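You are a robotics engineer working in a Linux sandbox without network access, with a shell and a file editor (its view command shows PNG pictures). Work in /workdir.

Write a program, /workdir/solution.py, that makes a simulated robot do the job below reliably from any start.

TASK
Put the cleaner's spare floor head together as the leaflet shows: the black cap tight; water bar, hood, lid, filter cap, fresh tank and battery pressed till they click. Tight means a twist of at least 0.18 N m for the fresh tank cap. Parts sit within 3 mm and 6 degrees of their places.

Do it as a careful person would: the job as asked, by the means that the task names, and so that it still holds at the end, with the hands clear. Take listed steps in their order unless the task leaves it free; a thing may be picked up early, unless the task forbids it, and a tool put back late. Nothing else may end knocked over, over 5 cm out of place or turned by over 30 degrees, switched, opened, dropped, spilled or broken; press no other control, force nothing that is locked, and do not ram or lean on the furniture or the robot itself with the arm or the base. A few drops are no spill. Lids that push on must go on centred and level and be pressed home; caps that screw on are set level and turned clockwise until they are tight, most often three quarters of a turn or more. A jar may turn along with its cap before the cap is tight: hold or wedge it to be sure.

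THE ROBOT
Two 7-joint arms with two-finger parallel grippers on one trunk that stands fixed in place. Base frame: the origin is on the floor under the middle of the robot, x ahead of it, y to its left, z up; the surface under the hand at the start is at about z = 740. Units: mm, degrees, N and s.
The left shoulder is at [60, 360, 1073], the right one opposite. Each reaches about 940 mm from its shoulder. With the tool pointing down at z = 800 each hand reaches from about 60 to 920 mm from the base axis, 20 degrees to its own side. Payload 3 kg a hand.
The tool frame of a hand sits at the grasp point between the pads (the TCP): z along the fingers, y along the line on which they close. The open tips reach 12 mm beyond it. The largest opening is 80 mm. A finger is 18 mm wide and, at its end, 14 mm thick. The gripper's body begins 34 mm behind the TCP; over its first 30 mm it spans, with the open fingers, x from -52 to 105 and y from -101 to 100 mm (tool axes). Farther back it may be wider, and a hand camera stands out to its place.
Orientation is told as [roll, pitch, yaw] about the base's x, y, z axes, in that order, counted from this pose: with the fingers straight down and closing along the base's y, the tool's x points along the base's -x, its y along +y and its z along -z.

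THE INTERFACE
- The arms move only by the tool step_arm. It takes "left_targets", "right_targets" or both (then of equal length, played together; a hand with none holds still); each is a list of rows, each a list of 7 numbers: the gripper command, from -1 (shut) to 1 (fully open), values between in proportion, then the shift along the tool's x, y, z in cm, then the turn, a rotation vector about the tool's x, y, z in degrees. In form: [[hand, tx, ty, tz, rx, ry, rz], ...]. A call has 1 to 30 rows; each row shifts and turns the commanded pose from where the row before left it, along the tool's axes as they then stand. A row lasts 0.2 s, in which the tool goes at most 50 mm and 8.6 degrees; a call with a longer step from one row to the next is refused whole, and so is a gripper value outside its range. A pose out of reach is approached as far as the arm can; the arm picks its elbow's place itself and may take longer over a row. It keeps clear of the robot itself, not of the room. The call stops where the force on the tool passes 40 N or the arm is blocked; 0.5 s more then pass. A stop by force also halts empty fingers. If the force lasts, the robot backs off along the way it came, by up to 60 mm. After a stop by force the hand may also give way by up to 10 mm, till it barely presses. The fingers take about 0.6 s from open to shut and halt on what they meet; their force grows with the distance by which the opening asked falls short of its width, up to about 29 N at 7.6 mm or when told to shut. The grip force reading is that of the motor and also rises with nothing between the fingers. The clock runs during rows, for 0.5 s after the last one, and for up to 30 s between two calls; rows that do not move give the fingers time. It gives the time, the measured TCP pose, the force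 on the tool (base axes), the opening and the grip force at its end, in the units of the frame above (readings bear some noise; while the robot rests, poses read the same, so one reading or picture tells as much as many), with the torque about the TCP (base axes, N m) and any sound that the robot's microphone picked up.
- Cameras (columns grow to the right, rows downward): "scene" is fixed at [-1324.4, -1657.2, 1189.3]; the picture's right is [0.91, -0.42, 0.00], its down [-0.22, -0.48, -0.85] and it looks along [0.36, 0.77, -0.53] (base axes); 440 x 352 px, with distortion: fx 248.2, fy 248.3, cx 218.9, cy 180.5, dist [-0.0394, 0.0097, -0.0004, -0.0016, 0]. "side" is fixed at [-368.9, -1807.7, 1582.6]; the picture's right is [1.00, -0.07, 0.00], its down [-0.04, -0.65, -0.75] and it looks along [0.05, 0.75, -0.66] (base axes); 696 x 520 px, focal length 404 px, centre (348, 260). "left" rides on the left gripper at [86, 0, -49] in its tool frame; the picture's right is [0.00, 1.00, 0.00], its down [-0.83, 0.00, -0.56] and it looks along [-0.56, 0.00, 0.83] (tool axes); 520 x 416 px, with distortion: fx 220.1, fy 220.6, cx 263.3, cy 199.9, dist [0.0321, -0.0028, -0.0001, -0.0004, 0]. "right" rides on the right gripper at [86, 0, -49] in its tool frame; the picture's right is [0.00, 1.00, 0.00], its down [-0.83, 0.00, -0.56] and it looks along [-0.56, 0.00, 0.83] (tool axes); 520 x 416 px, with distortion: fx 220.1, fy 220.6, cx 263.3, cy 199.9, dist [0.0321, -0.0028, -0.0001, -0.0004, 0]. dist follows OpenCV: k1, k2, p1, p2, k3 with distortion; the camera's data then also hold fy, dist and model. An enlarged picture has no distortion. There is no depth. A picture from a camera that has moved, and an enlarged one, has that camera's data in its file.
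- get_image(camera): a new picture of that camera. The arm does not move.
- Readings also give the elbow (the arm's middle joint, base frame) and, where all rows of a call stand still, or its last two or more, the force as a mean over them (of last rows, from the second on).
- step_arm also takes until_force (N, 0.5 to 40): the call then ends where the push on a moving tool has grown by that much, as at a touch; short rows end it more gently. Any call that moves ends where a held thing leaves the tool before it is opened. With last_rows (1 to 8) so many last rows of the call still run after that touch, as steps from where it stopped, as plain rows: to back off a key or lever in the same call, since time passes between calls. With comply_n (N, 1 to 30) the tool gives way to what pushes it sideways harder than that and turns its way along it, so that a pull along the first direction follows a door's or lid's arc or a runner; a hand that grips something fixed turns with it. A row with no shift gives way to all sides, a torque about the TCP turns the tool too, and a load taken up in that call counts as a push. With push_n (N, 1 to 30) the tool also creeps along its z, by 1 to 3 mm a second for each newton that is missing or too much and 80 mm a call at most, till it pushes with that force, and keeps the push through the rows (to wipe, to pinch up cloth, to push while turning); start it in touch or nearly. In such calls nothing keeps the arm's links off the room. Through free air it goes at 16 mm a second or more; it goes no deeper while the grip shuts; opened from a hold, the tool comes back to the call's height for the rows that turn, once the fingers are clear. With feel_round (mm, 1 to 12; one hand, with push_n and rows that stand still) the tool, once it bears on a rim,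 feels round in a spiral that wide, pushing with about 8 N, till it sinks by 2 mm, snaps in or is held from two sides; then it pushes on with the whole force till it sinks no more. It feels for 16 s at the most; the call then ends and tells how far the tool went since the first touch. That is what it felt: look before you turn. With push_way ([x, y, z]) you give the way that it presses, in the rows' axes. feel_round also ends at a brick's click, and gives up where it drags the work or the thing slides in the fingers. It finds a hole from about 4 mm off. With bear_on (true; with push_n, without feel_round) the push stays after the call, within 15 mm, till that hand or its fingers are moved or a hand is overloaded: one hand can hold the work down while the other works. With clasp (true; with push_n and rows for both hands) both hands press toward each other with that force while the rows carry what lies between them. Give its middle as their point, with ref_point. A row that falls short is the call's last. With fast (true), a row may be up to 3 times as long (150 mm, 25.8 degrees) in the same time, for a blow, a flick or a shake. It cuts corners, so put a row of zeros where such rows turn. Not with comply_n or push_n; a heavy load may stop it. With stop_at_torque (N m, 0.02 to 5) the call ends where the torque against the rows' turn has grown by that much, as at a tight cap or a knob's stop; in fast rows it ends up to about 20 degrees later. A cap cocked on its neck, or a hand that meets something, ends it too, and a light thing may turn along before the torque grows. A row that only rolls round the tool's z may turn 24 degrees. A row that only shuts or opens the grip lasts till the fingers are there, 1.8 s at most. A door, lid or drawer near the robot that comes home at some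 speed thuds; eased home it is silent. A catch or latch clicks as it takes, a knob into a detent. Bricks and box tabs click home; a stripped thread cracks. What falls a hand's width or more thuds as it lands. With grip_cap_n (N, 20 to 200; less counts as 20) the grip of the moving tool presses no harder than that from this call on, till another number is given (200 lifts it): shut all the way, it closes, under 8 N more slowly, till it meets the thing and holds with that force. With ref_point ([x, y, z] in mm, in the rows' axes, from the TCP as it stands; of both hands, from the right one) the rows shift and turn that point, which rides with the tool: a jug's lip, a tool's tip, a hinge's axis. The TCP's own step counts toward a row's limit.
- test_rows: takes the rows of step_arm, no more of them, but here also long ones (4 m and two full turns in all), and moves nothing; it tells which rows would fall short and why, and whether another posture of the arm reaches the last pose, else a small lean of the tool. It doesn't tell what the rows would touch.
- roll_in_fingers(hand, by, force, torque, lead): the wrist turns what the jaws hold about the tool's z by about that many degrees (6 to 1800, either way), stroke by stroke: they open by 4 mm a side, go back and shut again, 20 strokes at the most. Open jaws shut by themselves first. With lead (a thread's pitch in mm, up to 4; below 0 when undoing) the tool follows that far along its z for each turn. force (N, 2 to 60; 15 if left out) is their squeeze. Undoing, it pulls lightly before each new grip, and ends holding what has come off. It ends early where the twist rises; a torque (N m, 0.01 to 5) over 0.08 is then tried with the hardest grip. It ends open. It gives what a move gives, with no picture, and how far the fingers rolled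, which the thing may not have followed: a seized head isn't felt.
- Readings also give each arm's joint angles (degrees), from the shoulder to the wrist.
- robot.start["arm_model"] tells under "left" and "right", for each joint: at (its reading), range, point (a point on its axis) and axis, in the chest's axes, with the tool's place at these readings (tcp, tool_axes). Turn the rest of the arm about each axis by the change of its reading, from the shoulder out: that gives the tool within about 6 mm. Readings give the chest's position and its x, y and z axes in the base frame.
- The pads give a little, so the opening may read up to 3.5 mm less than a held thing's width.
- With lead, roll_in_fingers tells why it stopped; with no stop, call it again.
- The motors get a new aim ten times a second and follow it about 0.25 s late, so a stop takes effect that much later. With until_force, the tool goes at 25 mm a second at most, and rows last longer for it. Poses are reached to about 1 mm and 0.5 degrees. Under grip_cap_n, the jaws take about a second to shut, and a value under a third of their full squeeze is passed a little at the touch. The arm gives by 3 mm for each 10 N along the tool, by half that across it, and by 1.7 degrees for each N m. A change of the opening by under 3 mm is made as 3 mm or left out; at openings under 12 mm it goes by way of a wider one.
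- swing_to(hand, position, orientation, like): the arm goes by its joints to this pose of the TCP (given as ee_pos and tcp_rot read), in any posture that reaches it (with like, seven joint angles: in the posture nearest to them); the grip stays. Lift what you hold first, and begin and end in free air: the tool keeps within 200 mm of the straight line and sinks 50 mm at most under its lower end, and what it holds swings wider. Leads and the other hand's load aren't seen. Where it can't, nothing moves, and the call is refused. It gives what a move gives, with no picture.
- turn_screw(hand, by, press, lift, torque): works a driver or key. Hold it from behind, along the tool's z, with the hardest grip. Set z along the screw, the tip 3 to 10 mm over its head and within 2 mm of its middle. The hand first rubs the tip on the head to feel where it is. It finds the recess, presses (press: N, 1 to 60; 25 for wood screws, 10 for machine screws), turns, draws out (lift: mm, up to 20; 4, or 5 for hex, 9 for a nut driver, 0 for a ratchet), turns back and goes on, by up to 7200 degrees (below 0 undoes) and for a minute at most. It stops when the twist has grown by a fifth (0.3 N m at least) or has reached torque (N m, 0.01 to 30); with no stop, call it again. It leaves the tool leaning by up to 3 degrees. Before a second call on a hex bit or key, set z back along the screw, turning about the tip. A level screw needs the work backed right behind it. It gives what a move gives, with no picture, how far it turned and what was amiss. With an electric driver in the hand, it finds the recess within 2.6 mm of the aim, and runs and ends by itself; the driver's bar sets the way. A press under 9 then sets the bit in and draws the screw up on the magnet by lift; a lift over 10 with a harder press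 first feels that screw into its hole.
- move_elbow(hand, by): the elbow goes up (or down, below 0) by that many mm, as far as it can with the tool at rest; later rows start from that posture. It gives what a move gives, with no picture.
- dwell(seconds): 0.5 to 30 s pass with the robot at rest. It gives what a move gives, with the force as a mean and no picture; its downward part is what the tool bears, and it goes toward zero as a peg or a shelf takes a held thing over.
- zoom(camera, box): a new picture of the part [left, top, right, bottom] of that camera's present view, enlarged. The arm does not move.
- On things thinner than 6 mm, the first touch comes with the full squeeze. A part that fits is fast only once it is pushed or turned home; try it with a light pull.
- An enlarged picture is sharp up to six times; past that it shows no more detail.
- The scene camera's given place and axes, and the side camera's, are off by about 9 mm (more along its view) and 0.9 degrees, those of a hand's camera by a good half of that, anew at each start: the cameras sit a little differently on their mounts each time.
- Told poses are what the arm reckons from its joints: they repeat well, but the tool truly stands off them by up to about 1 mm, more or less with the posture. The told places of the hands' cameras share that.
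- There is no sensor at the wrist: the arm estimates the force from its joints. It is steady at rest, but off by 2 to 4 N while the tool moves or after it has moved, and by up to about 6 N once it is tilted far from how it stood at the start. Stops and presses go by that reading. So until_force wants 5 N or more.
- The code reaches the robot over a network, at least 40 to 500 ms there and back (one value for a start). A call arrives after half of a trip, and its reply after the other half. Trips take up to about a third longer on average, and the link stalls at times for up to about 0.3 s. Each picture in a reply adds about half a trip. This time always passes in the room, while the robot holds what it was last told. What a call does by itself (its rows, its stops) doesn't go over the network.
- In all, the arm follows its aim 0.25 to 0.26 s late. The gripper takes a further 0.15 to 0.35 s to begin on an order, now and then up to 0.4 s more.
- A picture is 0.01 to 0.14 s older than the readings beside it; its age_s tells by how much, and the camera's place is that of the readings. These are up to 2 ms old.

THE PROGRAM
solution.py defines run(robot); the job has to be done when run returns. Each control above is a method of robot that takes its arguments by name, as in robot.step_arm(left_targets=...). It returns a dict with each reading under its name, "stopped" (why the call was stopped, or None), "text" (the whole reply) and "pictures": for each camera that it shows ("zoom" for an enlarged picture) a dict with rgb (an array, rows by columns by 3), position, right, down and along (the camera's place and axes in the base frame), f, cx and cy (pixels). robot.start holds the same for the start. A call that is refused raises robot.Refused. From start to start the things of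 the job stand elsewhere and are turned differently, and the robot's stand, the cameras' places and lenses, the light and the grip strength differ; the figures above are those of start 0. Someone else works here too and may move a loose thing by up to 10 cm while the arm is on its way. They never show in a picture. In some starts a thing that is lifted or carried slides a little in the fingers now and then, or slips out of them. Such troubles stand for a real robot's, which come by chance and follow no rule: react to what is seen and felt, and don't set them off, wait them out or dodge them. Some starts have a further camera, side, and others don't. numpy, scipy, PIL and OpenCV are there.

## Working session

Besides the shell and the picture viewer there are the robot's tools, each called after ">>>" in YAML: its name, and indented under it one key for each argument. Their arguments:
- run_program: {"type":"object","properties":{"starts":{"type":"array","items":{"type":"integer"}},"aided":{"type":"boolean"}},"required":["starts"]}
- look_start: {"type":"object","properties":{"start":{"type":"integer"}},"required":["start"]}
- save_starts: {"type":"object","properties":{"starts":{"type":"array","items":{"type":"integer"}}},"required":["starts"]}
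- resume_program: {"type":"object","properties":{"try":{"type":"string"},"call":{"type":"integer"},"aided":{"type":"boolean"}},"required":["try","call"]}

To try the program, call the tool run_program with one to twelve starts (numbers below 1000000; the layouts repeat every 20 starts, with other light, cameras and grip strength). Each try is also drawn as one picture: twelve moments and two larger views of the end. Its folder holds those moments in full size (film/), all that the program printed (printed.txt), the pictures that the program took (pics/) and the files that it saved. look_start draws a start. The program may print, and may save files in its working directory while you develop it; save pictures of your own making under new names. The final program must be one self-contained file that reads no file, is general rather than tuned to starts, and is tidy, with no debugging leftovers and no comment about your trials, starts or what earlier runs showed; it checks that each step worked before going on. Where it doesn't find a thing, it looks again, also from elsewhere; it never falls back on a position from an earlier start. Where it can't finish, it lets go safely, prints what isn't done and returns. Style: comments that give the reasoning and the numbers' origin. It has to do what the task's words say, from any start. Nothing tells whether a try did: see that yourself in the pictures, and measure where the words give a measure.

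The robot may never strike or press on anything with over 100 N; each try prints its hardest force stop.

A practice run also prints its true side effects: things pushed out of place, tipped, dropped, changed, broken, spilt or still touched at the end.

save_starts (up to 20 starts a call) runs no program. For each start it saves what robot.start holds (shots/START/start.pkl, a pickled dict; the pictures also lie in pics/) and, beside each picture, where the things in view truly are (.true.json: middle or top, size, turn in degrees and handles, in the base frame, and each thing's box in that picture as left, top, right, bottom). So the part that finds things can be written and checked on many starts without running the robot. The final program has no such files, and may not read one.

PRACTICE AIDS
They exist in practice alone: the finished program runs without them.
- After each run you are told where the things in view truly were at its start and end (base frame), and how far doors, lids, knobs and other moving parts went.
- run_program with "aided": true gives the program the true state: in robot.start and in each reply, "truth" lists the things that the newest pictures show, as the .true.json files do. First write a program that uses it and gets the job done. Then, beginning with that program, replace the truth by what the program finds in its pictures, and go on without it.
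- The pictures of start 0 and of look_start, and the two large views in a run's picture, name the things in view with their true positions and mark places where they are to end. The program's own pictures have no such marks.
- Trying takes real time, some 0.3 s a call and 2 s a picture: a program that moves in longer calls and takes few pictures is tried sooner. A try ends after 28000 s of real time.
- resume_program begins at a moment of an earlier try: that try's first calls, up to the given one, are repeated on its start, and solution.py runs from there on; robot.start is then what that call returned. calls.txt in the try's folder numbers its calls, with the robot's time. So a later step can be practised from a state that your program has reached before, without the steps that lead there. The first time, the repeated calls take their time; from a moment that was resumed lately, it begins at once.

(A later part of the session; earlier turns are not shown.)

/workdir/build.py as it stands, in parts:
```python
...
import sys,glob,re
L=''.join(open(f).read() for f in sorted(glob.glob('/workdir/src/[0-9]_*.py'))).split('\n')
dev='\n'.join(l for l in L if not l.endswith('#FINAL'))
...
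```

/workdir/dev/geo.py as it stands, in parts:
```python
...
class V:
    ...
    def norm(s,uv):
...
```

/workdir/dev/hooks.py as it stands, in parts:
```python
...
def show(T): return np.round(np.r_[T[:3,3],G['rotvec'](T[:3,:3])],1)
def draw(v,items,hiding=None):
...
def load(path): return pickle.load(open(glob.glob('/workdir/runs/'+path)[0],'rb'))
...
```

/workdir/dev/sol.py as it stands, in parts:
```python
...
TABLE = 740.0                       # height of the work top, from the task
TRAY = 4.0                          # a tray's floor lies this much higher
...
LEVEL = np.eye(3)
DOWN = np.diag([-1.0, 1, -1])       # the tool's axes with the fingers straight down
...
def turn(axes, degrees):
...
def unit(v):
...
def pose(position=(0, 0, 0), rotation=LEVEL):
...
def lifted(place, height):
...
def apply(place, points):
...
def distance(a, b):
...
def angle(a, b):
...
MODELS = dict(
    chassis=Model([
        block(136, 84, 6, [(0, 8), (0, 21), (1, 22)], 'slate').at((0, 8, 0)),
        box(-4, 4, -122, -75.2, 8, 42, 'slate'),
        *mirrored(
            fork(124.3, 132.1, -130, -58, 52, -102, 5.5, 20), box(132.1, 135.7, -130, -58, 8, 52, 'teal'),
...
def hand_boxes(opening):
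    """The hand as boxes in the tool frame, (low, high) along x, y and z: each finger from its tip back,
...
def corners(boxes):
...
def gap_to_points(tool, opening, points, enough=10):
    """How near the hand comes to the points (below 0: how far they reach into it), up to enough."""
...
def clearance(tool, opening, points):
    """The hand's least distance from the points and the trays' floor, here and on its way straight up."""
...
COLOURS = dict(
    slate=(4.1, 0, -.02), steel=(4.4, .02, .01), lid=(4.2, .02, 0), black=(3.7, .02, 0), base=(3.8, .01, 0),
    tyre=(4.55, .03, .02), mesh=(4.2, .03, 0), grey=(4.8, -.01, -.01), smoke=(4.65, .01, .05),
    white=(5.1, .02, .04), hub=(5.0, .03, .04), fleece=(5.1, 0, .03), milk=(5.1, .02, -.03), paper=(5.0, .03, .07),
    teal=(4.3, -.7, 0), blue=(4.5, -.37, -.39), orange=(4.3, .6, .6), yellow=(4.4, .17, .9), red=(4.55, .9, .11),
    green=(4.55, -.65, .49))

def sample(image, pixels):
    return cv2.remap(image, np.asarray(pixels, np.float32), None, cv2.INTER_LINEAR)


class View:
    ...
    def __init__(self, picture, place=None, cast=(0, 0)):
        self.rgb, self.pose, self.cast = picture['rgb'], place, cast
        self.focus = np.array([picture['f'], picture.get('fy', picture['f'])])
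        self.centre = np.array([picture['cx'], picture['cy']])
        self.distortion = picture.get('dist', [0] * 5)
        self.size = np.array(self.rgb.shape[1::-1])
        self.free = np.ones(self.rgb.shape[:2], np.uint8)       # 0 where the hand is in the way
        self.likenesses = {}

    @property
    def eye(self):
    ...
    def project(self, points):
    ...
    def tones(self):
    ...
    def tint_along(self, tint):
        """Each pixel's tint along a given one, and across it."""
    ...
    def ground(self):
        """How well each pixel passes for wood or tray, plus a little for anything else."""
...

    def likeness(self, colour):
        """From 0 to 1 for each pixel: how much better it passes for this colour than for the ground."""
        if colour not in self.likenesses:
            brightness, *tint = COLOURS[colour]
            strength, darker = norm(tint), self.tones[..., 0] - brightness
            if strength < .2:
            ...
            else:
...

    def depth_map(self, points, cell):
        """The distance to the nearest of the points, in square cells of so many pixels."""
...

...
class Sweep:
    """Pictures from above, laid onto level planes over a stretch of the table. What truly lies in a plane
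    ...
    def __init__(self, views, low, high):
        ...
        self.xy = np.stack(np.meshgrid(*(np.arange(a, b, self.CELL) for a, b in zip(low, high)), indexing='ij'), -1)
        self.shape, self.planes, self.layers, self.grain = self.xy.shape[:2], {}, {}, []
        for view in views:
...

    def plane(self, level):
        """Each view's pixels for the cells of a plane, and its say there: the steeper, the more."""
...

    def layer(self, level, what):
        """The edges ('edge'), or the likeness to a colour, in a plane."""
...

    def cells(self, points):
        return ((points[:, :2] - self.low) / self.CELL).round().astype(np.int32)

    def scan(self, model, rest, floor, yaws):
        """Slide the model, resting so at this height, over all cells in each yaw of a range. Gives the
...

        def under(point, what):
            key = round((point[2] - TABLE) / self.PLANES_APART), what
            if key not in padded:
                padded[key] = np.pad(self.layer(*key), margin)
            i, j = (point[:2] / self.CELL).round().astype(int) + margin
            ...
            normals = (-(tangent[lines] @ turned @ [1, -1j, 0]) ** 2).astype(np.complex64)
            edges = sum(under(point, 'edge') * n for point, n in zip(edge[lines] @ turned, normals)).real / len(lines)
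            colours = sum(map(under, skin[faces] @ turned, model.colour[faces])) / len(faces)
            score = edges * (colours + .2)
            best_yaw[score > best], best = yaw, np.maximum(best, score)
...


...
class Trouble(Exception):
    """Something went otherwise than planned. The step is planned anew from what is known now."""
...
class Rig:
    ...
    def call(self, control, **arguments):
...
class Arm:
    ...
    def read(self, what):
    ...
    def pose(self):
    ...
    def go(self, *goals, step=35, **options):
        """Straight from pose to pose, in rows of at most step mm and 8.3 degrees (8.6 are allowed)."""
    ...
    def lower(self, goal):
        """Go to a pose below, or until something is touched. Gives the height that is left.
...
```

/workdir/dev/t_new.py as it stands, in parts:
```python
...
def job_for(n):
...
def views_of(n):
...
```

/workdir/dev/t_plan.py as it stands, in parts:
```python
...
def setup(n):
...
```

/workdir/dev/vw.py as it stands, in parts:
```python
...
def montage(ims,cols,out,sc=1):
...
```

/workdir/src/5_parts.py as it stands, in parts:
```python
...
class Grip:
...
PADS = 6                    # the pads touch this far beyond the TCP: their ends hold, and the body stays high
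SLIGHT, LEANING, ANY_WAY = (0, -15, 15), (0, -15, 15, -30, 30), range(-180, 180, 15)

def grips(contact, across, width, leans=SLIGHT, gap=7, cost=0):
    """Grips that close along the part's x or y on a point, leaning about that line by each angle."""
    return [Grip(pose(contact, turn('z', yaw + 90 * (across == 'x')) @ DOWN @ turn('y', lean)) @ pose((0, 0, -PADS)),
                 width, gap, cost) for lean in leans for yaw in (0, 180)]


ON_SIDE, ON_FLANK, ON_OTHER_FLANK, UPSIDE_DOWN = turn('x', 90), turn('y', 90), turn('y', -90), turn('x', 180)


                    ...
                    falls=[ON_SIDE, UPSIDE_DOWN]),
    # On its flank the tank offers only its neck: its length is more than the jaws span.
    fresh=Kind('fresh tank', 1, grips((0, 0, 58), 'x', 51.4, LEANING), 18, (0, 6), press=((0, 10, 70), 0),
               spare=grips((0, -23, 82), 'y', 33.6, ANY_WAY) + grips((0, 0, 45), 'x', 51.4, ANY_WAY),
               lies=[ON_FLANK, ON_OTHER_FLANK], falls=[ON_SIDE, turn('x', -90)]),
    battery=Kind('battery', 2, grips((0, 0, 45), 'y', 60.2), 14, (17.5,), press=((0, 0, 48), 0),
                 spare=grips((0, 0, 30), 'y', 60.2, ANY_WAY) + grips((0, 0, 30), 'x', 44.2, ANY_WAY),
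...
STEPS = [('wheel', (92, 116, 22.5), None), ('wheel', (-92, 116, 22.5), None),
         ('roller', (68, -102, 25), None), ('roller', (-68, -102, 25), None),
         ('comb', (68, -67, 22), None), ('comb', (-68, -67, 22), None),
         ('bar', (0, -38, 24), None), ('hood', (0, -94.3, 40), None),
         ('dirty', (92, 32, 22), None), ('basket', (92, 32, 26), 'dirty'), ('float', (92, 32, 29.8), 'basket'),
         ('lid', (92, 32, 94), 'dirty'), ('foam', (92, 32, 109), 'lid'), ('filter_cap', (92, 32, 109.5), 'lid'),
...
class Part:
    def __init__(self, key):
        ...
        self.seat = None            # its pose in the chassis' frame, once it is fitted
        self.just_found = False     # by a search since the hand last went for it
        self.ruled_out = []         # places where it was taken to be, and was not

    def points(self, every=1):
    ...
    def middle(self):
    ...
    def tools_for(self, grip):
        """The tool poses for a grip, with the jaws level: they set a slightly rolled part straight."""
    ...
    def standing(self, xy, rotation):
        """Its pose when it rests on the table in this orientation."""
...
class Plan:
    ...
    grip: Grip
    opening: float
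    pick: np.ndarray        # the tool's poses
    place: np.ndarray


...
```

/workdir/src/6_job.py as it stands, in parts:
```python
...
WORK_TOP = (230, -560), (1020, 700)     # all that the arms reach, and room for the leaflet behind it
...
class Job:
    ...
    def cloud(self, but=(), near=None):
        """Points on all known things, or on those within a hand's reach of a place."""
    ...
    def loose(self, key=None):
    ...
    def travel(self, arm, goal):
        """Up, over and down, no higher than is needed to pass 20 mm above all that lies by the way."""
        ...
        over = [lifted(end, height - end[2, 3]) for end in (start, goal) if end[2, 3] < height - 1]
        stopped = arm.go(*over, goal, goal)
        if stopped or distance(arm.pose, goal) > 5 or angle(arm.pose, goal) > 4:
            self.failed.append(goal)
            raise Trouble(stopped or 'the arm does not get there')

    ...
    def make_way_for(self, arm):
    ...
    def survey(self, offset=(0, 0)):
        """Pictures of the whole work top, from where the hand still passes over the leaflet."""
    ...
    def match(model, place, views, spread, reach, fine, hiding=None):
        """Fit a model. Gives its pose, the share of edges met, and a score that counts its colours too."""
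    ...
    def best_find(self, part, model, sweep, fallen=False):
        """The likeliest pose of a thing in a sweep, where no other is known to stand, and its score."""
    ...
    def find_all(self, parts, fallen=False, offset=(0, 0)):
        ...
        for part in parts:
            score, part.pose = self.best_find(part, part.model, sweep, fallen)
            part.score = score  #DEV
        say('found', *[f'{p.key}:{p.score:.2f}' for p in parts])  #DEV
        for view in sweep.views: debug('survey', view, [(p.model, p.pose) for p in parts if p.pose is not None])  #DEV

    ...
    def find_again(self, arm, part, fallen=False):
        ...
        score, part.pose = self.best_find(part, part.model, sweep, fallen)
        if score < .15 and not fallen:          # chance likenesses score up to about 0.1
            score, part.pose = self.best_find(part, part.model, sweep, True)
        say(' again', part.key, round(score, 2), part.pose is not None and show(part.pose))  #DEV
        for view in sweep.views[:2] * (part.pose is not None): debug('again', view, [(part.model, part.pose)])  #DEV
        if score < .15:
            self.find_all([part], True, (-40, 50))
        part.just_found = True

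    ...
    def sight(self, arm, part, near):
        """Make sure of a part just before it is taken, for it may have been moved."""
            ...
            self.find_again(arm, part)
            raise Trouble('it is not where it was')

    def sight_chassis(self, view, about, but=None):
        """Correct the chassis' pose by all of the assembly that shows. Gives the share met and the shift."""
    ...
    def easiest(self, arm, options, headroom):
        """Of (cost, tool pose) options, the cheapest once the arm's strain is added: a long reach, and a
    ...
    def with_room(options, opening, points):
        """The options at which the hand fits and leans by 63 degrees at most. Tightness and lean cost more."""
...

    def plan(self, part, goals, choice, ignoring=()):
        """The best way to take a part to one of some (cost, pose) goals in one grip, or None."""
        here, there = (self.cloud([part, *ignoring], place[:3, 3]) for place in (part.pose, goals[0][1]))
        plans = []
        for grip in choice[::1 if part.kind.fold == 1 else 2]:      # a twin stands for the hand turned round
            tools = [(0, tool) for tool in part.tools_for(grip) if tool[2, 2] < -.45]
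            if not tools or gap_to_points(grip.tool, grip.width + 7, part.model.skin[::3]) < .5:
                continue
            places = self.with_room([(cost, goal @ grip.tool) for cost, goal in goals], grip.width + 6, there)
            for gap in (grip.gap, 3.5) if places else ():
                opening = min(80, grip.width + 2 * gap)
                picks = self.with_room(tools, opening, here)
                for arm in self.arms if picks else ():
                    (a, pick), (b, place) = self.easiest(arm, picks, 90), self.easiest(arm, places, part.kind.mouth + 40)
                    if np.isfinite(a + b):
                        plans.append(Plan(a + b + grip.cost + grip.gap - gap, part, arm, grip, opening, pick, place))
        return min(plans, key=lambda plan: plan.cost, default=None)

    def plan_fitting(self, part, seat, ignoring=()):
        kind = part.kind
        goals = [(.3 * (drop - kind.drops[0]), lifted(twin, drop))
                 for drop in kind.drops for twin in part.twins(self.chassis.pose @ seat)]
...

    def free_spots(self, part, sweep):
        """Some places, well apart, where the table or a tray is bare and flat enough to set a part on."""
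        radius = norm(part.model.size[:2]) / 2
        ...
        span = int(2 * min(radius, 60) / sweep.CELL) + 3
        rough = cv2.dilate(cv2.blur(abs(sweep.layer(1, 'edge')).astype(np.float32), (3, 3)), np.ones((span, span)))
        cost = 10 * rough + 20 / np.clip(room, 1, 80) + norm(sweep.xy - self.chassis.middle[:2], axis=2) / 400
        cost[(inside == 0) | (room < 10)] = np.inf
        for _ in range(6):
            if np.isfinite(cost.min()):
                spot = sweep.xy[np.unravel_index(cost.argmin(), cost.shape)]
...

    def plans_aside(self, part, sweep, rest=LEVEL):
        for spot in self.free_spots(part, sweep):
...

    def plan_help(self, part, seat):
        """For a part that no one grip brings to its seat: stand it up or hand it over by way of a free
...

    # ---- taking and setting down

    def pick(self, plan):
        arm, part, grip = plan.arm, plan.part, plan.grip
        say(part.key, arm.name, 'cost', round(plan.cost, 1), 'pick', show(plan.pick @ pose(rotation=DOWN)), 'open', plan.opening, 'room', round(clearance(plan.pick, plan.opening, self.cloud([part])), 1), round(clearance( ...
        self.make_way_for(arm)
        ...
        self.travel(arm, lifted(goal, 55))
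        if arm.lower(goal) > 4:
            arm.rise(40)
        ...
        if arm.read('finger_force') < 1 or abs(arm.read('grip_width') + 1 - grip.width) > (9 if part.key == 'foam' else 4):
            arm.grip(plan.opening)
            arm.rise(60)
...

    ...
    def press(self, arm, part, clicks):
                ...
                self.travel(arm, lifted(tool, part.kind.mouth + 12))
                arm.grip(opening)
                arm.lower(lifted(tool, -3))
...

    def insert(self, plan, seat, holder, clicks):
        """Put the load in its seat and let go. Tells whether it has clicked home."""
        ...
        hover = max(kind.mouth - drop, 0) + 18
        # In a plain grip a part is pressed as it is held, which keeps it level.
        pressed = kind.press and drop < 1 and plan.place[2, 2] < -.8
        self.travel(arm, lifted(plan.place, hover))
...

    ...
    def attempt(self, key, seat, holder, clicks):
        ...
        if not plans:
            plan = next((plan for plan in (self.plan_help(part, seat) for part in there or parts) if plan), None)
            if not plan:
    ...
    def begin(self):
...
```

```bash
cd /workdir; cat > dev/t3.py <<'E'
import sys; sys.path.insert(0,'/workdir/dev')
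from t_plan import *
def culprits(J,part,t,o):
    return [(p.key,round(float(c),1)) for p in J.parts if p is not part for c in [clearance(t,o,p.points(1))] if c<3][:4]
for n in (100,104,115,117):
    J=setup(n)
    for key,place,inside in STEPS[:14]:
        p=J.loose(key)[0]; p.seat=pose(place); p.pose=J.chassis.pose@p.seat
    part=J.loose('fresh')[0]; seat=pose(STEPS[14][1]); print(n,part.middle.round(),[(p.key,p.middle.round().tolist()) for p in J.loose()])
    here=J.cloud([part]); G=J.chassis.pose@seat
    for grip in part.kind.spare:
        T=[t for t in part.tools_for(grip) if t[2,2]<-.45]
        if T and (G@grip.tool)[2,2]<-.45:
            t=T[0]; g=G@grip.tool
            print('  w',grip.width,'tilt',round(np.degrees(np.arccos(-t[2,2]))),'floor',round(apply(t,corners(hand_boxes(40)))[...,2].min()-744,1),culprits(J,part,t,grip.width+7))
J=setup(105)
for p in J.loose('roller'):
    print(p.middle,culprits(J,p,p.tools_for(p.kind.grips[0])[0],53))
E
timeout 300 python3 dev/t3.py; python3 - <<'E'
import sys; sys.path.insert(0,'/workdir/dev')
from t_plan import *
from vw import montage
ims=[]
for n,k in ((100,4),(104,5),(115,5),(117,4),(105,3),(108,2)):
    J=setup(n); v=views_of(n)[k]; ims.append(hooks.draw(v,[(p.model,p.pose) for p in J.parts]))
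montage(ims,3,'dev/t.png',1.2)
E
```

```text
100 [ 623. -171.  770.] [('sieve', [459.0, -248.0, 755.0]), ('fresh', [623.0, -171.0, 770.0]), ('battery', [544.0, -207.0, 769.0]), ('cap', [674.0, 314.0, 757.0])]
  w 33.6 tilt 30 floor 17.2 [('battery', -2.5)]
  w 33.6 tilt 45 floor 16.3 [('battery', -11.5)]
  w 33.6 tilt 60 floor 7.7 [('battery', -13.0)]
  w 33.6 tilt 60 floor -46.7 [('chassis', -46.7), ('leaflet', -46.7), ('hood', -46.7), ('bar', -46.7)]
  w 33.6 tilt 45 floor -17.8 [('chassis', -17.8), ('leaflet', -17.8), ('hood', -17.8), ('bar', -17.8)]
  w 33.6 tilt 30 floor 14.2 [('sieve', -5.1), ('battery', -6.4)]
104 [ 754. -164.  767.] [('sieve', [410.0, -248.0, 755.0]), ('fresh', [754.0, -164.0, 767.0]), ('battery', [475.0, -231.0, 768.0]), ('cap', [624.0, 314.0, 756.0])]
  w 33.6 tilt 30 floor 14.0 [('leaflet', -19.3)]
  w 33.6 tilt 45 floor 13.1 [('leaflet', -27.5)]
  w 33.6 tilt 60 floor 4.4 [('leaflet', -15.4)]
  w 33.6 tilt 60 floor -50.0 [('chassis', -50.0), ('leaflet', -50.0), ('hood', -50.0), ('bar', -50.0)]
  w 33.6 tilt 45 floor -21.0 [('chassis', -21.0), ('leaflet', -21.0), ('hood', -21.0), ('bar', -21.0)]
  w 33.6 tilt 30 floor 10.9 [('leaflet', -19.3)]
115 [ 740. -172.  767.] [('sieve', [411.0, -198.0, 756.0]), ('fresh', [740.0, -172.0, 767.0]), ('battery', [486.0, -157.0, 769.0]), ('cap', [609.0, 376.0, 756.0])]
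  w 33.6 tilt 29 floor 13.5 [('leaflet', -21.6)]
  w 33.6 tilt 44 floor 12.5 [('leaflet', -4.6)]
  w 33.6 tilt 59 floor 4.8 [('leaflet', -7.5)]
  w 33.6 tilt 59 floor -49.1 [('chassis', -49.1), ('leaflet', -49.1), ('hood', -49.1), ('bar', -49.1)]
  w 33.6 tilt 44 floor -20.0 [('chassis', -20.0), ('leaflet', -20.0), ('hood', -20.0), ('bar', -20.0)]
  w 33.6 tilt 29 floor 12.1 [('leaflet', -21.6)]
117 [ 536. -152.  768.] [('sieve', [344.0, -206.0, 752.0]), ('fresh', [536.0, -152.0, 768.0]), ('battery', [429.0, -170.0, 768.0]), ('cap', [671.0, 479.0, 753.0])]
  w 33.6 tilt 30 floor 14.8 [('battery', -3.4)]
  w 33.6 tilt 45 floor 13.9 [('battery', -8.2)]
  w 33.6 tilt 60 floor 5.2 [('battery', -14.7)]
  w 33.6 tilt 60 floor -49.1 [('chassis', -49.1), ('leaflet', -49.1), ('hood', -49.1), ('bar', -49.1)]
  w 33.6 tilt 45 floor -20.2 [('chassis', -20.2), ('leaflet', -20.2), ('hood', -20.2), ('bar', -20.2)]
  w 33.6 tilt 30 floor 11.8 [('battery', -3.4)]
[429.93 358.7  767.92] []
[506.97 358.7  768.18] [('comb', 0.1)]
```

View /workdir/dev/t.png

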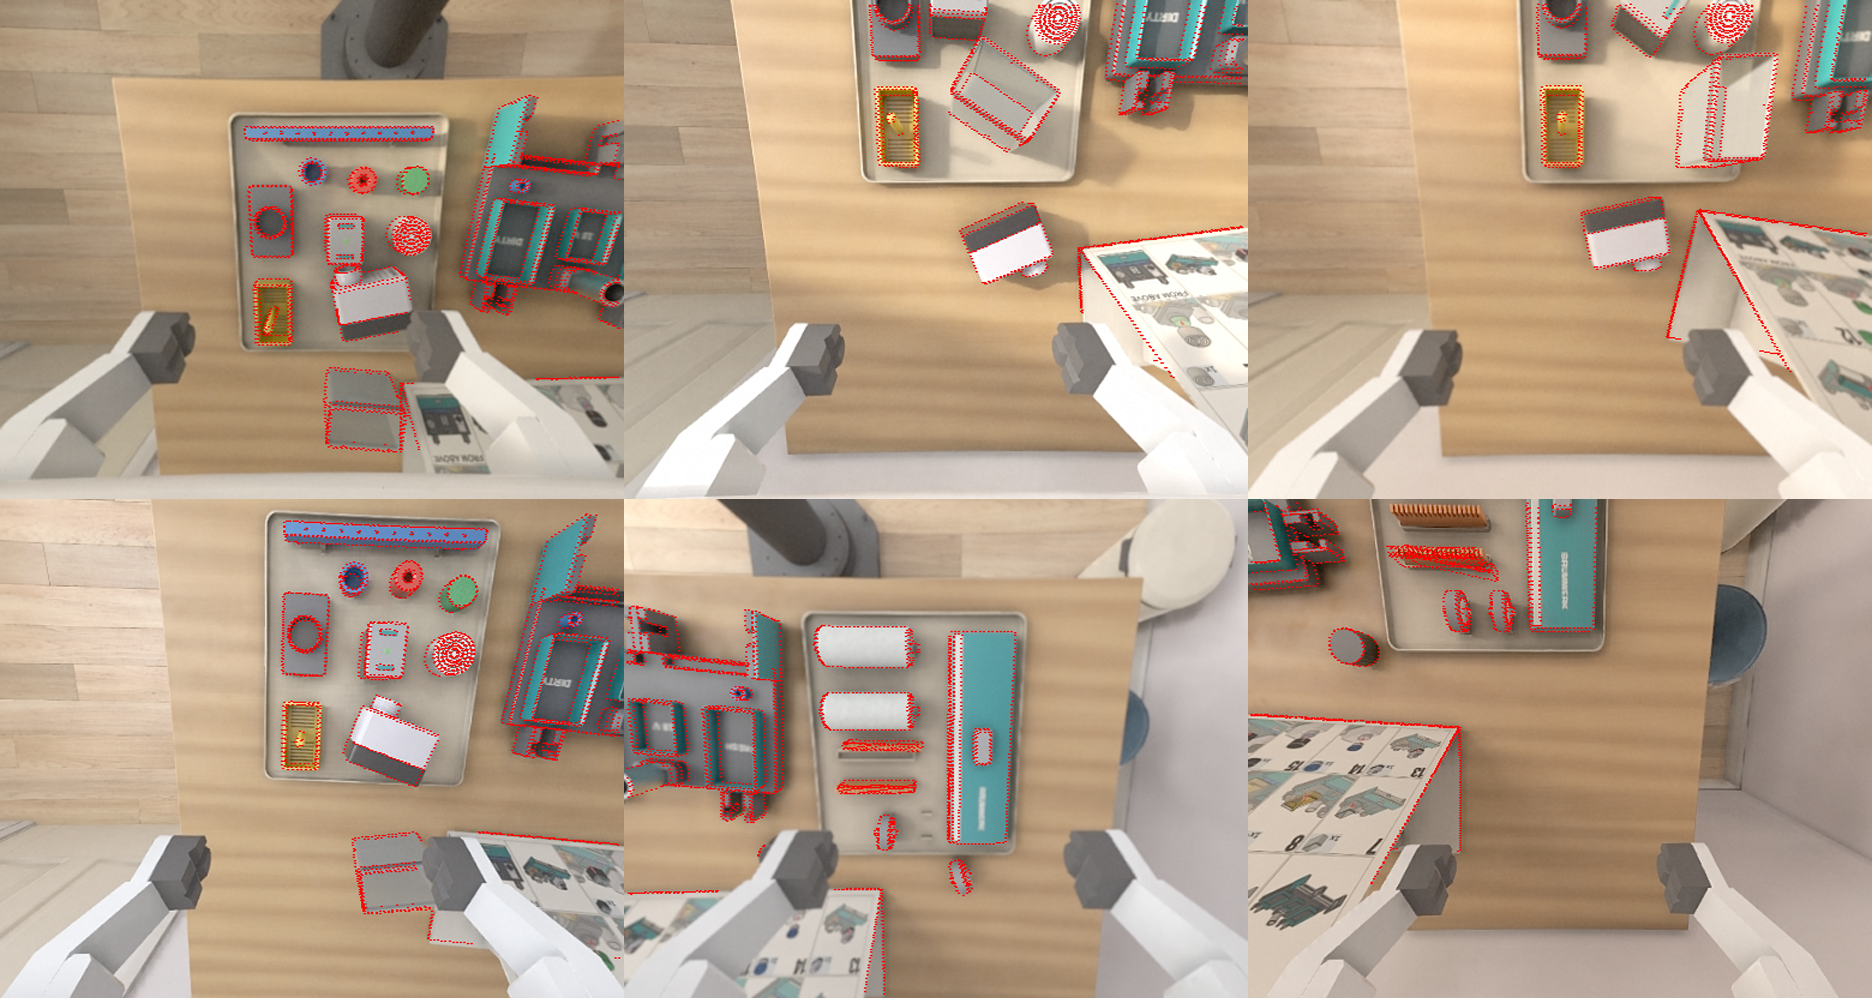

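```bash
cd /workdir; cat > dev/t3.py <<'E'
import sys; sys.path.insert(0,'/workdir/dev')
from t_plan import *
from vw import montage
n=108; J=setup(n); V=views_of(n); sw=Sweep(V,*WORK_TOP)
print([(g,hooks.show(G)) for g,G in GT[n] if g=='comb'])
m=MODELS['comb']; sc,f=sw.scan(m,LEVEL,743,(0,180))
for k in range(6):
    i,j=np.unravel_index(sc.argmax(),sc.shape); T=f(i,j); print(round(sc[i,j],3),hooks.show(T),end=' '); sc[i-4:i+5,j-4:j+5]=0
    T,met,q=J.match(m,T,V,(3,3,2,1.5,1.5,3),8,.6); print(hooks.show(T),round(met,2),round(q,2))
ims=[]
for v in V[:4]:
    G=[G for g,G in GT[n] if g=='comb']; c=v.project(G[0][:3,3]/2+G[1][:3,3]/2).astype(int); c=np.clip(c,[70,60],v.size-[70,60])
    sl=np.s_[c[1]-60:c[1]+60,c[0]-70:c[0]+70]
    ims+=[v.rgb[sl][:,:,::-1].copy(),(np.dstack([v.likeness('orange')]*3)[sl]*255).astype(np.uint8)]
    p=v.project(apply(G[0],(0,0,27))).astype(int); print(v.cast,v.tones[p[1],p[0]] if v.inside(p) else '')
montage(ims,4,'dev/t.png',3)
E
timeout 300 python3 dev/t3.py
```

```text
[('comb', array([469., 309., 744.,   0.,   0., -90.])), ('comb', array([511., 309., 744.,   0.,   0., -90.]))]
0.201 [512.  298.  743.    0.    0.   94.5] [509.6 298.5 741.    0.3  -0.2  89.9] 0.42 0.39
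0.173 [479. 298. 743.   0.   0.  90.] [478.4 298.3 742.1   0.2   0.   89.5] 0.28 0.13
0.172 [518. 319. 743.   0.   0.  81.] [517.2 319.3 741.1   0.3  -0.5  79.5] 0.25 0.16
0.166 [476. 316. 743.   0.   0.  81.] [468.6 317.1 742.5   0.3   0.2  89.1] 0.48 0.46
0.136 [ 551. -335.  743.    0.    0.    0.] [ 554.  -338.7  743.    -0.6   -0.4   -1. ] 0.31 0.07
0.136 [509.  349.  743.    0.    0.   94.5] [510.3 348.8 740.3   0.9  -1.5  88.6] 0.35 0.26
[0.08 0.06] [4.53 0.62 0.57]
[0.08 0.05] [4.53 0.61 0.53]
[0.09 0.06] [4.63 0.56 0.43]
[0.09 0.06] [4.66 0.55 0.39]
```

View /workdir/dev/t.png

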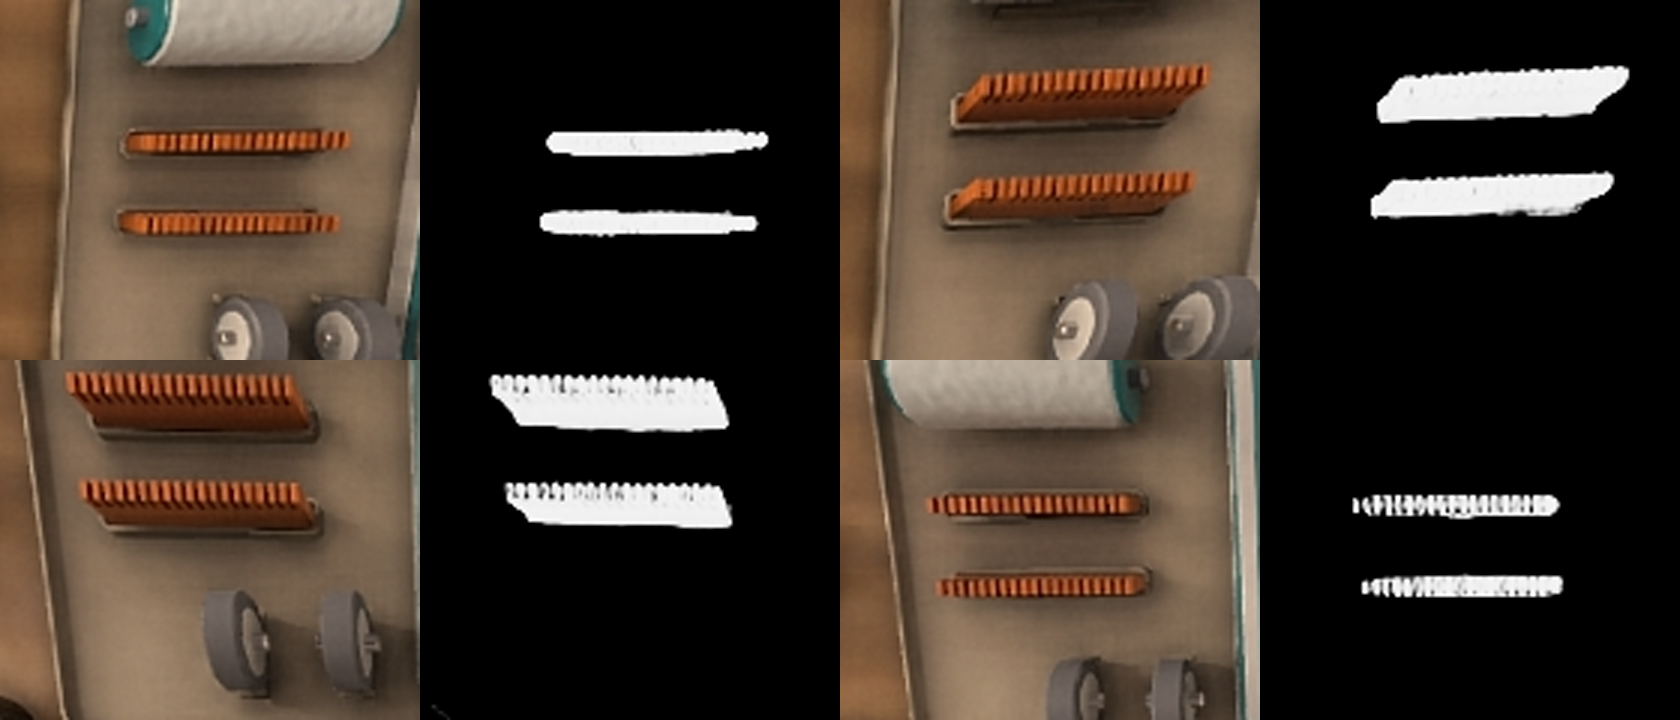

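```bash
cd /workdir; cat > dev/ed.py <<'E'
def sub(f,a,b,n=1):
    f='/workdir/src/'+dict(G='1_geometry',S='2_shapes',V='3_vision',A='4_arm',P='5_parts',J='6_job')[f]+'.py'
    s=open(f).read(); assert s.count(a)>=1,(f,a); assert n==0 or s.count(a)==1,('many',a); open(f,'w').write(s.replace(a,b))
def between(f,a,b,new):
    f='/workdir/src/'+dict(G='1_geometry',S='2_shapes',V='3_vision',A='4_arm',P='5_parts',J='6_job')[f]+'.py'
    s=open(f).read(); assert s.count(a)==1,(s.count(a),a); i=s.index(a); j=s.index(b,i+1) if b else len(s); open(f,'w').write(s[:i]+new+s[j:])
E
cat > dev/e.py <<'E'
from ed import *
between('V',"        self.shape, self.planes, self.layers, self.grain =","    def plane(self, level):",'''        self.shape, self.known = self.xy.shape[:2], {}

    @remembered
    def grain(self, colour):
        """Each view's edges as complex numbers of twice their angle, so that dark-light and light-dark are
        alike. Given a colour, only its outline counts, and no pattern within."""
        grains = []
        for view in self.views:
            image = .5 * view.likeness(colour) if colour else view.contrast
            dx, dy = (np.atleast_3d(cv2.Sobel(image, -1, *order, scale=.25)) for order in ((1, 0), (0, 1)))
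            edges = ((dx + 1j * dy) ** 2).sum(-1)
            edges /= abs(edges) + .1 ** 2
            blur = max(.6, 1.3 * view.focus[0] / (view.eye[2] - TABLE))
            grains.append(cv2.GaussianBlur(np.dstack([edges.real, edges.imag]).astype(np.float32), (0, 0), blur))
        return grains

''')
between('V',"    def plane(self, level):","    def cells(self, points):",'''    @remembered
    def plane(self, level):
        """Each view's pixels for the cells of a plane, and its say there: the steeper, the more."""
        points = np.dstack([self.xy, np.full(self.shape, TABLE + level * self.PLANES_APART)])
        pixels = [view.project(points).astype(np.float32) for view in self.views]
        says = [sample(view.free.astype(np.float32), at) * (unit(view.eye - points)[..., 2] ** 4).astype(np.float32)
                for view, at in zip(self.views, pixels)]
        return pixels, says / (sum(says) + .05)

    @remembered
    def edges(self, level, colour):
        total = 0
        for grain, pixels, say in zip(self.grain(colour), *self.plane(level)):
            edges = sample(grain, pixels) @ np.complex64([1, 1j])
            normal = np.sqrt(edges)
            x, y = (d[..., 0] * normal.real + d[..., 1] * normal.imag for d in np.gradient(pixels, axis=(0, 1)))
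            total = total + say * abs(edges) * (x + 1j * y) ** 2 / (x * x + y * y + 1e-9)
        return total

    @remembered
    def likeness(self, level, colour):
        return sum(say * sample(view.likeness(colour), pixels) for view, pixels, say in zip(self.views, *self.plane(level)))

''')
sub('V','''        def under(point, what):
            key = round((point[2] - TABLE) / self.PLANES_APART), what
            if key not in padded:
                padded[key] = np.pad(self.layer(*key), margin)''','''        def under(point, layer, colour):
            level = round((point[2] - TABLE) / self.PLANES_APART)
            key = layer, level, colour
            if key not in padded:
                padded[key] = np.pad(layer(level, colour), margin)''')
sub('V','''            edges = sum(under(point, 'edge') * n for point, n in zip(edge[lines] @ turned, normals)).real / len(lines)
            colours = sum(map(under, skin[faces] @ turned, model.colour[faces])) / len(faces)
            score = edges * (colours + .2)''','''            edges = sum(under(point, self.edges, model.bold) * n for point, n in zip(edge[lines] @ turned, normals))
            colours = sum(under(point, self.likeness, c) for point, c in zip(skin[faces] @ turned, model.colour[faces]))
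            score = edges.real / len(lines) * (colours / len(faces) + .2)''')
sub('V','''def sample(image, pixels):''','''def remembered(method):
    """Keeps a method's results in its object's dictionary 'known'."""
    def recall(self, *arguments):
        if (method, arguments) not in self.known:
            self.known[method, arguments] = method(self, *arguments)
        return self.known[method, arguments]
    return recall


def sample(image, pixels):''')
sub('V',"        self.likenesses = {}\n","        self.known = {}\n")
between('V',"    def likeness(self, colour):","    def depth_map(",'''    @remembered
    def likeness(self, colour):
        """From 0 to 1 for each pixel: how much better it passes for this colour than for the ground."""
        brightness, *tint = COLOURS[colour]
        strength, darker = norm(tint), self.tones[..., 0] - brightness
        if strength < .2:
            miss = (((self.tones[..., 1:] - self.cast - tint) / .05) ** 2).sum(-1) + (darker / .35) ** 2
        else:
            # Gloss pales a strong colour, but pale orange would be wood.
            along, across = self.tint_along(tint)
            allowed = np.clip(along, strength * (.8 if colour == 'orange' else .45), 2 * strength)
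            miss = ((along - allowed) / .06) ** 2 + (across / (.04 + .12 * abs(along))) ** 2 + (darker / .8) ** 2
        like = np.exp(-miss / 2)
        return (like / (like + self.ground)).astype(np.float32)

''')
sub('J',"sweep.layer(1, 'edge')","sweep.edges(1, None)")
E
python3 dev/e.py; python3 build.py dev; cat > dev/t_find.py <<'E'
import sys; sys.path.insert(0,'/workdir/dev')
from t_new import *
import io,contextlib
OUT={}
for n in eval(sys.argv[1]):
    J=job_for(n); V=views_of(n); J.survey=lambda offset=0:V; t=time.time(); hooks.S['rb']=None
    with contextlib.redirect_stdout(io.StringIO()): J.begin()
    out=[]
    for p in J.parts:
        e=min([distance(G,p.pose) for g,G in GT[n] if g=={'filter_cap':'vent'}.get(p.key,p.key)]+[99])
        if (4<e<99) or p.score<.18 or p.model.bold: out.append(f'{p.key} e{e:.0f} s{p.score:.2f}')
    OUT[n]=[p.pose for p in J.parts]; print(n,f'{time.time()-t:.0f}s',*out,sep=' | ',flush=True)
pickle.dump(OUT,open(f'/workdir/dev/found_{n}.pkl','wb'))
E
timeout 550 python3 dev/t_find.py "[100,101,102,103,104,105,106,107]" > dev/o1.txt & timeout 550 python3 dev/t_find.py "[108,109,111,113,115,116,117,119]" > dev/o2.txt; wait; cat dev/o1.txt dev/o2.txt
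```

```text
100 | 22s | chassis e4 s0.27 | bar e2 s0.43 | basket e2 s0.21 | float e1 s0.26 | foam e1 s0.42 | comb e1 s0.27 | comb e2 s0.27 | sieve e2 s0.19 | dirty e2 s0.15
101 | 18s | bar e1 s0.39 | basket e1 s0.20 | float e1 s0.34 | foam e1 s0.42 | comb e2 s0.28 | comb e4 s0.27 | sieve e1 s0.28
102 | 20s | bar e99 s0.39 | basket e2 s0.15 | float e1 s0.28 | foam e1 s0.38 | comb e2 s0.34 | comb e1 s0.30 | sieve e1 s0.27
103 | 20s | bar e2 s0.33 | basket e1 s0.13 | float e1 s0.26 | foam e1 s0.40 | comb e2 s0.34 | comb e1 s0.28 | sieve e1 s0.22
104 | 21s | chassis e4 s0.32 | bar e1 s0.38 | basket e2 s0.19 | float e2 s0.28 | foam e1 s0.43 | comb e2 s0.30 | comb e2 s0.30 | sieve e1 s0.25
105 | 22s | chassis e4 s0.30 | bar e2 s0.45 | basket e1 s0.13 | float e1 s0.26 | foam e1 s0.41 | comb e3 s0.25 | comb e1 s0.25 | sieve e1 s0.26
106 | 20s | bar e99 s0.34 | basket e1 s0.15 | float e1 s0.29 | foam e1 s0.46 | comb e4 s0.32 | comb e3 s0.31 | sieve e1 s0.27
107 | 21s | bar e1 s0.42 | basket e0 s0.14 | float e1 s0.25 | foam e1 s0.46 | comb e2 s0.28 | comb e3 s0.26 | sieve e1 s0.19
108 | 22s | bar e2 s0.37 | basket e1 s0.21 | float e1 s0.29 | foam e1 s0.46 | comb e4 s0.22 | comb e3 s0.20 | sieve e1 s0.20 | dirty e1 s0.14
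109 | 17s | bar e1 s0.43 | basket e1 s0.16 | float e1 s0.30 | foam e1 s0.45 | comb e2 s0.33 | comb e1 s0.29 | sieve e0 s0.26
111 | 19s | bar e1 s0.37 | basket e2 s0.14 | float e1 s0.27 | foam e0 s0.44 | comb e2 s0.32 | comb e1 s0.26 | sieve e0 s0.20 | wheel e2 s0.18 | wheel e0 s0.15
113 | 21s | chassis e4 s0.34 | bar e1 s0.34 | basket e1 s0.22 | float e1 s0.26 | foam e1 s0.42 | comb e1 s0.27 | comb e2 s0.25 | sieve e2 s0.25
115 | 21s | bar e1 s0.35 | basket e2 s0.23 | float e2 s0.28 | foam e1 s0.41 | comb e2 s0.29 | comb e4 s0.28 | sieve e2 s0.22
116 | 21s | bar e2 s0.33 | basket e1 s0.18 | float e2 s0.28 | foam e1 s0.45 | comb e3 s0.30 | comb e3 s0.26 | sieve e1 s0.28
117 | 21s | bar e3 s0.26 | basket e2 s0.19 | float e2 s0.23 | foam e1 s0.35 | comb e3 s0.29 | comb e3 s0.27 | sieve e4 s0.17 | dirty e2 s0.14
119 | 23s | bar e99 s0.30 | basket e0 s0.18 | float e1 s0.25 | foam e1 s0.38 | comb e2 s0.29 | comb e5 s0.22 | sieve e2 s0.25
```

```bash
cd /workdir; cat > dev/e.py <<'E'
from ed import *
sub('V','''            edges = sum(under(point, self.edges, model.bold) * n for point, n in zip(edge[lines] @ turned, normals))
''','''            edges = np.max([sum(under(point, self.edges, c) * n for point, n in zip(edge[lines] @ turned, normals)).real
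                            for c in {None, model.bold}], 0)
''')
sub('V',"score = edges.real / len(lines)","score = edges / len(lines)")
between('P','''def grips(contact, across''','''ON_SIDE, ON_FLANK''','''def grips(contact, across, width, leans=SLIGHT, gap=7, cost=0):
    """Grips that close along an axis of the part on a point, leaning about that line by each angle."""
    closing = dict(x=turn('z', 90), y=LEVEL, z=turn('x', 90))[across]
    return [Grip(pose(contact, closing @ turn('z', yaw) @ DOWN @ turn('y', lean)) @ pose((0, 0, -PADS)), width, gap, cost)
            for lean in leans for yaw in (0, 180)]


''')
sub('P',"spare=grips((0, -23, 82), 'y', 33.6, ANY_WAY) + grips((0, 0, 45), 'x', 51.4, ANY_WAY),",
"spare=grips((0, -23, 82), 'y', 33.6, ANY_WAY) + grips((0, 0, 45), 'x', 51.4, ANY_WAY)\n               + grips((0, 8, 35), 'z', 70, ANY_WAY, gap=5),")
sub('P',"    # On its flank the tank offers only its neck: its length is more than the jaws span.\n","    # From its flank the tank can be stood up only by its neck: its length is more than the jaws span.\n")
sub('P',"14, (17.5,), press","14, (17.5, 21), press")
sub('P',"18, (0, 6), press","18, press")
sub('P',"    opening: float\n    pick:","    pick:")
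sub('P',"        self.just_found = False ","        self.score = 0              # how well it matched when it was first found\n        self.just_found = False ")
sub('J','''            score, part.pose = self.best_find(part, part.model, sweep, fallen)
            part.score = score  #DEV
''','''            score, part.pose = self.best_find(part, part.model, sweep, fallen)
            part.score = part.score or score
''')
sub('J','''        if score < .15 and not fallen:          # chance likenesses score up to about 0.1
''','''        enough = max(.6 * part.score, .11)      # chance likenesses score up to about 0.1
        if score < enough and not fallen:
''')
sub('J',"        if score < .15:\n","        if score < enough:\n")
between('J',"    def plan(self, part, goals","    def free_spots(",'''    def plan(self, part, goals, choice, ignoring=()):
        """The best way to take a part to one of some (cost, pose) goals in one grip, or None."""
        here, there = (self.cloud([part, *ignoring], place[:3, 3]) for place in (part.pose, goals[0][1]))
        plans = []
        for grip in choice[::1 if part.kind.fold == 1 else 2]:      # a twin stands for the hand turned round
            places = [(cost, goal @ grip.tool) for cost, goal in goals if (goal @ grip.tool)[2, 2] < -.45]
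            picks = places and self.with_room([(0, tool) for tool in part.tools_for(grip)], grip.width + 3, here)
            if picks and gap_to_points(grip.tool, grip.width + 7, part.model.skin[::3]) > .5:
                places = self.with_room(places, grip.width + 6, there)
                for arm in self.arms:
                    (a, pick), (b, place) = self.easiest(arm, picks, 90), self.easiest(arm, places, part.kind.mouth + 40)
                    if np.isfinite(a + b):
                        plans.append(Plan(a + b + grip.cost, part, arm, grip, pick, place))
        return min(plans, key=lambda plan: plan.cost, default=None)

    def plan_fitting(self, part, seat, ignoring=()):
        drops, twins = part.kind.drops, part.twins(self.chassis.pose @ seat)
        goals = [(.3 * (drop - drops[0]), lifted(twin, drop)) for drop in drops for twin in twins]
        return self.plan(part, goals, part.kind.grips, ignoring)

''')
sub('J',"    def free_spots(self, part, sweep):\n","    def free_spots(self, part, sweep, count=5):\n")
sub('J',"        for _ in range(6):\n            if np.isfinite(cost.min()):","        for _ in range(count):\n            if np.isfinite(cost.min()):")
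between('J',"    def plans_aside(","    # ---- taking and setting down",'''    def plan_aside(self, part, spot, rest=LEVEL, onward=None, ignoring=()):
        """A plan to set a part on a spot, resting so, and turned so that onward() finds a plan from there."""
        def plan_for(goals):
            return self.plan(part, goals, part.kind.grips, ignoring) or self.plan(part, goals, part.kind.spare, ignoring)
        places = [lifted(part.standing(spot, turn('z', yaw) @ rest), TRAY + 1) for yaw in range(0, 360, 30)]
        plan, now, goals = plan_for([(0, place) for place in places]), part.pose, []
        if not (plan and onward):
            return plan
        for part.pose in places:
            goals += [(later.cost, part.pose) for later in [onward()] if later]
        part.pose = now
        return plan_for(goals) if goals else None

    def plans_to_help(self, part, seat):
        """For a part that no one grip brings to its seat: stand it on a free spot, where either hand can
        grip it anew; else lay it there so that it can be stood up; else move a neighbour out of the way."""
        sweep = Sweep(self.survey(), *WORK_TOP)
        spots, lying = list(self.free_spots(part, sweep)), part.pose[:3, :3]
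        for spot in spots:
            yield self.plan_aside(part, spot, LEVEL, lambda: self.plan_fitting(part, seat))
        for rest in (*part.kind.lies, *part.kind.falls):
            for spot in spots[:3] if lying[2, 2] < .7 and rest[2, 2] > lying[2, 2] - .3 else ():
                yield self.plan_aside(part, spot, rest, lambda: self.plan_aside(part, spot))
        others = [other for other in self.loose() if other is not part and other.pose is not None]
        for other in sorted(others, key=lambda other: norm(other.middle - part.middle))[:4]:
            if self.plan_fitting(part, seat, [other]) or any(self.plan_aside(part, s, ignoring=[other]) for s in spots[:2]):
                for spot in self.free_spots(other, sweep):
                    if norm(spot - part.middle[:2]) > 150:
                        yield self.plan_aside(other, spot)

''')
sub('J',"plan = next((plan for plan in (self.plan_help(part, seat) for part in there or parts) if plan), None)","plan = next((plan for part in there or parts for plan in self.plans_to_help(part, seat) if plan), None)")
between('J',"        say(part.key, arm.name, 'cost'","        if arm.lower(goal) > 4:",'''        say(part.key, arm.name, 'cost', round(plan.cost, 1), 'pick', show(plan.pick @ pose(rotation=DOWN)), 'place', show(plan.place @ pose(rotation=DOWN)), 'room', round(clearance(plan.pick, grip.width + 3, self.cloud([part])), 1), round(clearance(plan.place, grip.width + 6, self.cloud([part])), 1))  #DEV
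        self.make_way_for(arm)
        views = self.sight(arm, part, plan.pick)
        goal = min(part.tools_for(grip), key=lambda tool: angle(tool, plan.pick), default=plan.pick)
        for other in self.loose():      # close neighbours are measured in the same picture
            if other is not part and other.pose is not None and clearance(goal, grip.width + 14, other.points(3)) < 4:
                place, met, _ = self.match(other.model, other.pose, views, (2, 2, 1, 1, 1, 2), 6, .3, self.cloud([other]))
                say(' neighbour', other.key, show(inv(other.pose) @ place), round(met, 2))  #DEV
                other.pose = place if met > .4 else other.pose
        # Where there is little room the fingers go down the middle of it.
        points = self.cloud([part], part.middle)
        gap = max(np.arange(grip.gap, 1.2, -.5), key=lambda gap: min(gap, clearance(goal, grip.width + 2 * gap, points)))
        arm.opening = opening = min(80, grip.width + 2 * gap)
        say(' gap', gap, round(clearance(goal, opening, points), 1)) if gap < grip.gap else 0  #DEV
        if clearance(goal, opening, points) < .3:
            raise Trouble('there is no room for the hand')
        self.travel(arm, lifted(goal, 55))
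''')
sub('J',"arm.grip(plan.opening)","arm.grip(opening)")
sub('J',"""            raise Trouble('it is not where it was')
""","""            raise Trouble('it is not where it was')
        return views
""")
sub('J','''        stopped = arm.go(*over, goal, goal)
''','''        stopped = arm.go(*over, goal, goal)
        if abs(arm.read('joint angles')[2]) > 65:       # a way close by the shoulder leaves the elbow swung out
            self.rig.call('move_elbow', hand=arm.name, by=300)
''')
sub('J',"pressed = kind.press and drop < 1 and plan.place[2, 2] < -.8","pressed = kind.press and drop < 1")
sub('J',"        # In a plain grip a part is pressed as it is held, which keeps it level.\n","        # Where the fingers can follow it in, a part is pressed as it is held, which keeps it level.\n")
E
python3 dev/e.py; python3 build.py dev; cat > dev/t_plan.py <<'E'
import sys; sys.path.insert(0,'/workdir/dev')
from t_new import *
F={**pickle.load(open('/workdir/dev/found_107.pkl','rb')),**pickle.load(open('/workdir/dev/found_119.pkl','rb'))}
def setup(n):
    J=job_for(n)
    for p,T in zip(J.parts,F[n]): p.pose=T
    J.ground=np.array([p.middle for p in J.loose()+[J.chassis]]); V=views_of(n); J.survey=lambda offset=0:V
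    return J
def tilt(T): return round(np.degrees(np.arccos(-T[2,2])))
if __name__=='__main__':
  for n in eval(sys.argv[1]):
    J=setup(n); out=[]; t=time.time()
    for key,place,inside in STEPS:
        seat=pose(place)
        for k in range(4):
            P=[x for x in (J.plan_fitting(p,seat) for p in J.loose(key)) if x]
            if P: break
            t1=time.time(); pl=next((pl for p in J.loose(key) for pl in J.plans_to_help(p,seat) if pl),None)
            if not pl: break
            pl.part.pose=lifted(pl.place@inv(pl.grip.tool),-3)
            out.append(f'HELP {key}: {pl.part.key} {pl.arm.name[0]}{pl.cost:.0f} w{pl.grip.width} tilts {tilt(pl.pick)},{tilt(pl.place)} to {pl.part.middle.round()} {time.time()-t1:.0f}s')
        if not P: out.append('NOPLAN '+key); p=J.loose(key)[0]
        else:
            pl=min(P,key=lambda x:x.cost); p=pl.part
            if pl.cost>11 or tilt(pl.pick)+tilt(pl.place)>8: out.append(f'{key}:{pl.arm.name[0]}{pl.cost:.0f}({tilt(pl.pick)},{tilt(pl.place)})')
        p.seat=seat; p.pose=J.chassis.pose@seat
    print(n,f'{time.time()-t:.0f}s',*out,sep=' | ',flush=True)
E
timeout 570 python3 dev/t_plan.py "[100,101,102,103,104,105,106,107]" > dev/o1.txt & timeout 570 python3 dev/t_plan.py "[108,109,111,113,115,116,117,119]" > dev/o2.txt; wait; cat dev/o1.txt dev/o2.txt
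```

```text
100 | 16s | wheel:l21(30,0) | HELP fresh: fresh r26 w70 tilts 0,0 to [695. 100. 768.] 4s | HELP fresh: fresh l21 w33.6 tilts 30,60 to [695. 100. 786.] 3s/workdir/dev/t_plan.py:9: RuntimeWarning: invalid value encountered in arccos
  def tilt(T): return round(np.degrees(np.arccos(-T[2,2])))
Traceback (most recent call last):
  File "/workdir/dev/t_plan.py", line 25, in <module>
    if pl.cost>11 or tilt(pl.pick)+tilt(pl.place)>8: out.append(f'{key}:{pl.arm.name[0]}{pl.cost:.0f}({tilt(pl.pick)},{tilt(pl.place)})')
                     ~~~~^^^^^^^^^
  File "/workdir/dev/t_plan.py", line 9, in tilt
    def tilt(T): return round(np.degrees(np.arccos(-T[2,2])))
                        ~~~~~^^^^^^^^^^^^^^^^^^^^^^^^^^^^^^^^
ValueError: cannot convert float NaN to integer
/workdir/dev/t_plan.py:9: RuntimeWarning: invalid value encountered in arccos
  def tilt(T): return round(np.degrees(np.arccos(-T[2,2])))
Traceback (most recent call last):
  File "/workdir/dev/t_plan.py", line 25, in <module>
    if pl.cost>11 or tilt(pl.pick)+tilt(pl.place)>8: out.append(f'{key}:{pl.arm.name[0]}{pl.cost:.0f}({tilt(pl.pick)},{tilt(pl.place)})')
                     ~~~~^^^^^^^^^
  File "/workdir/dev/t_plan.py", line 9, in tilt
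    def tilt(T): return round(np.degrees(np.arccos(-T[2,2])))
                        ~~~~~^^^^^^^^^^^^^^^^^^^^^^^^^^^^^^^^
ValueError: cannot convert float NaN to integer
```

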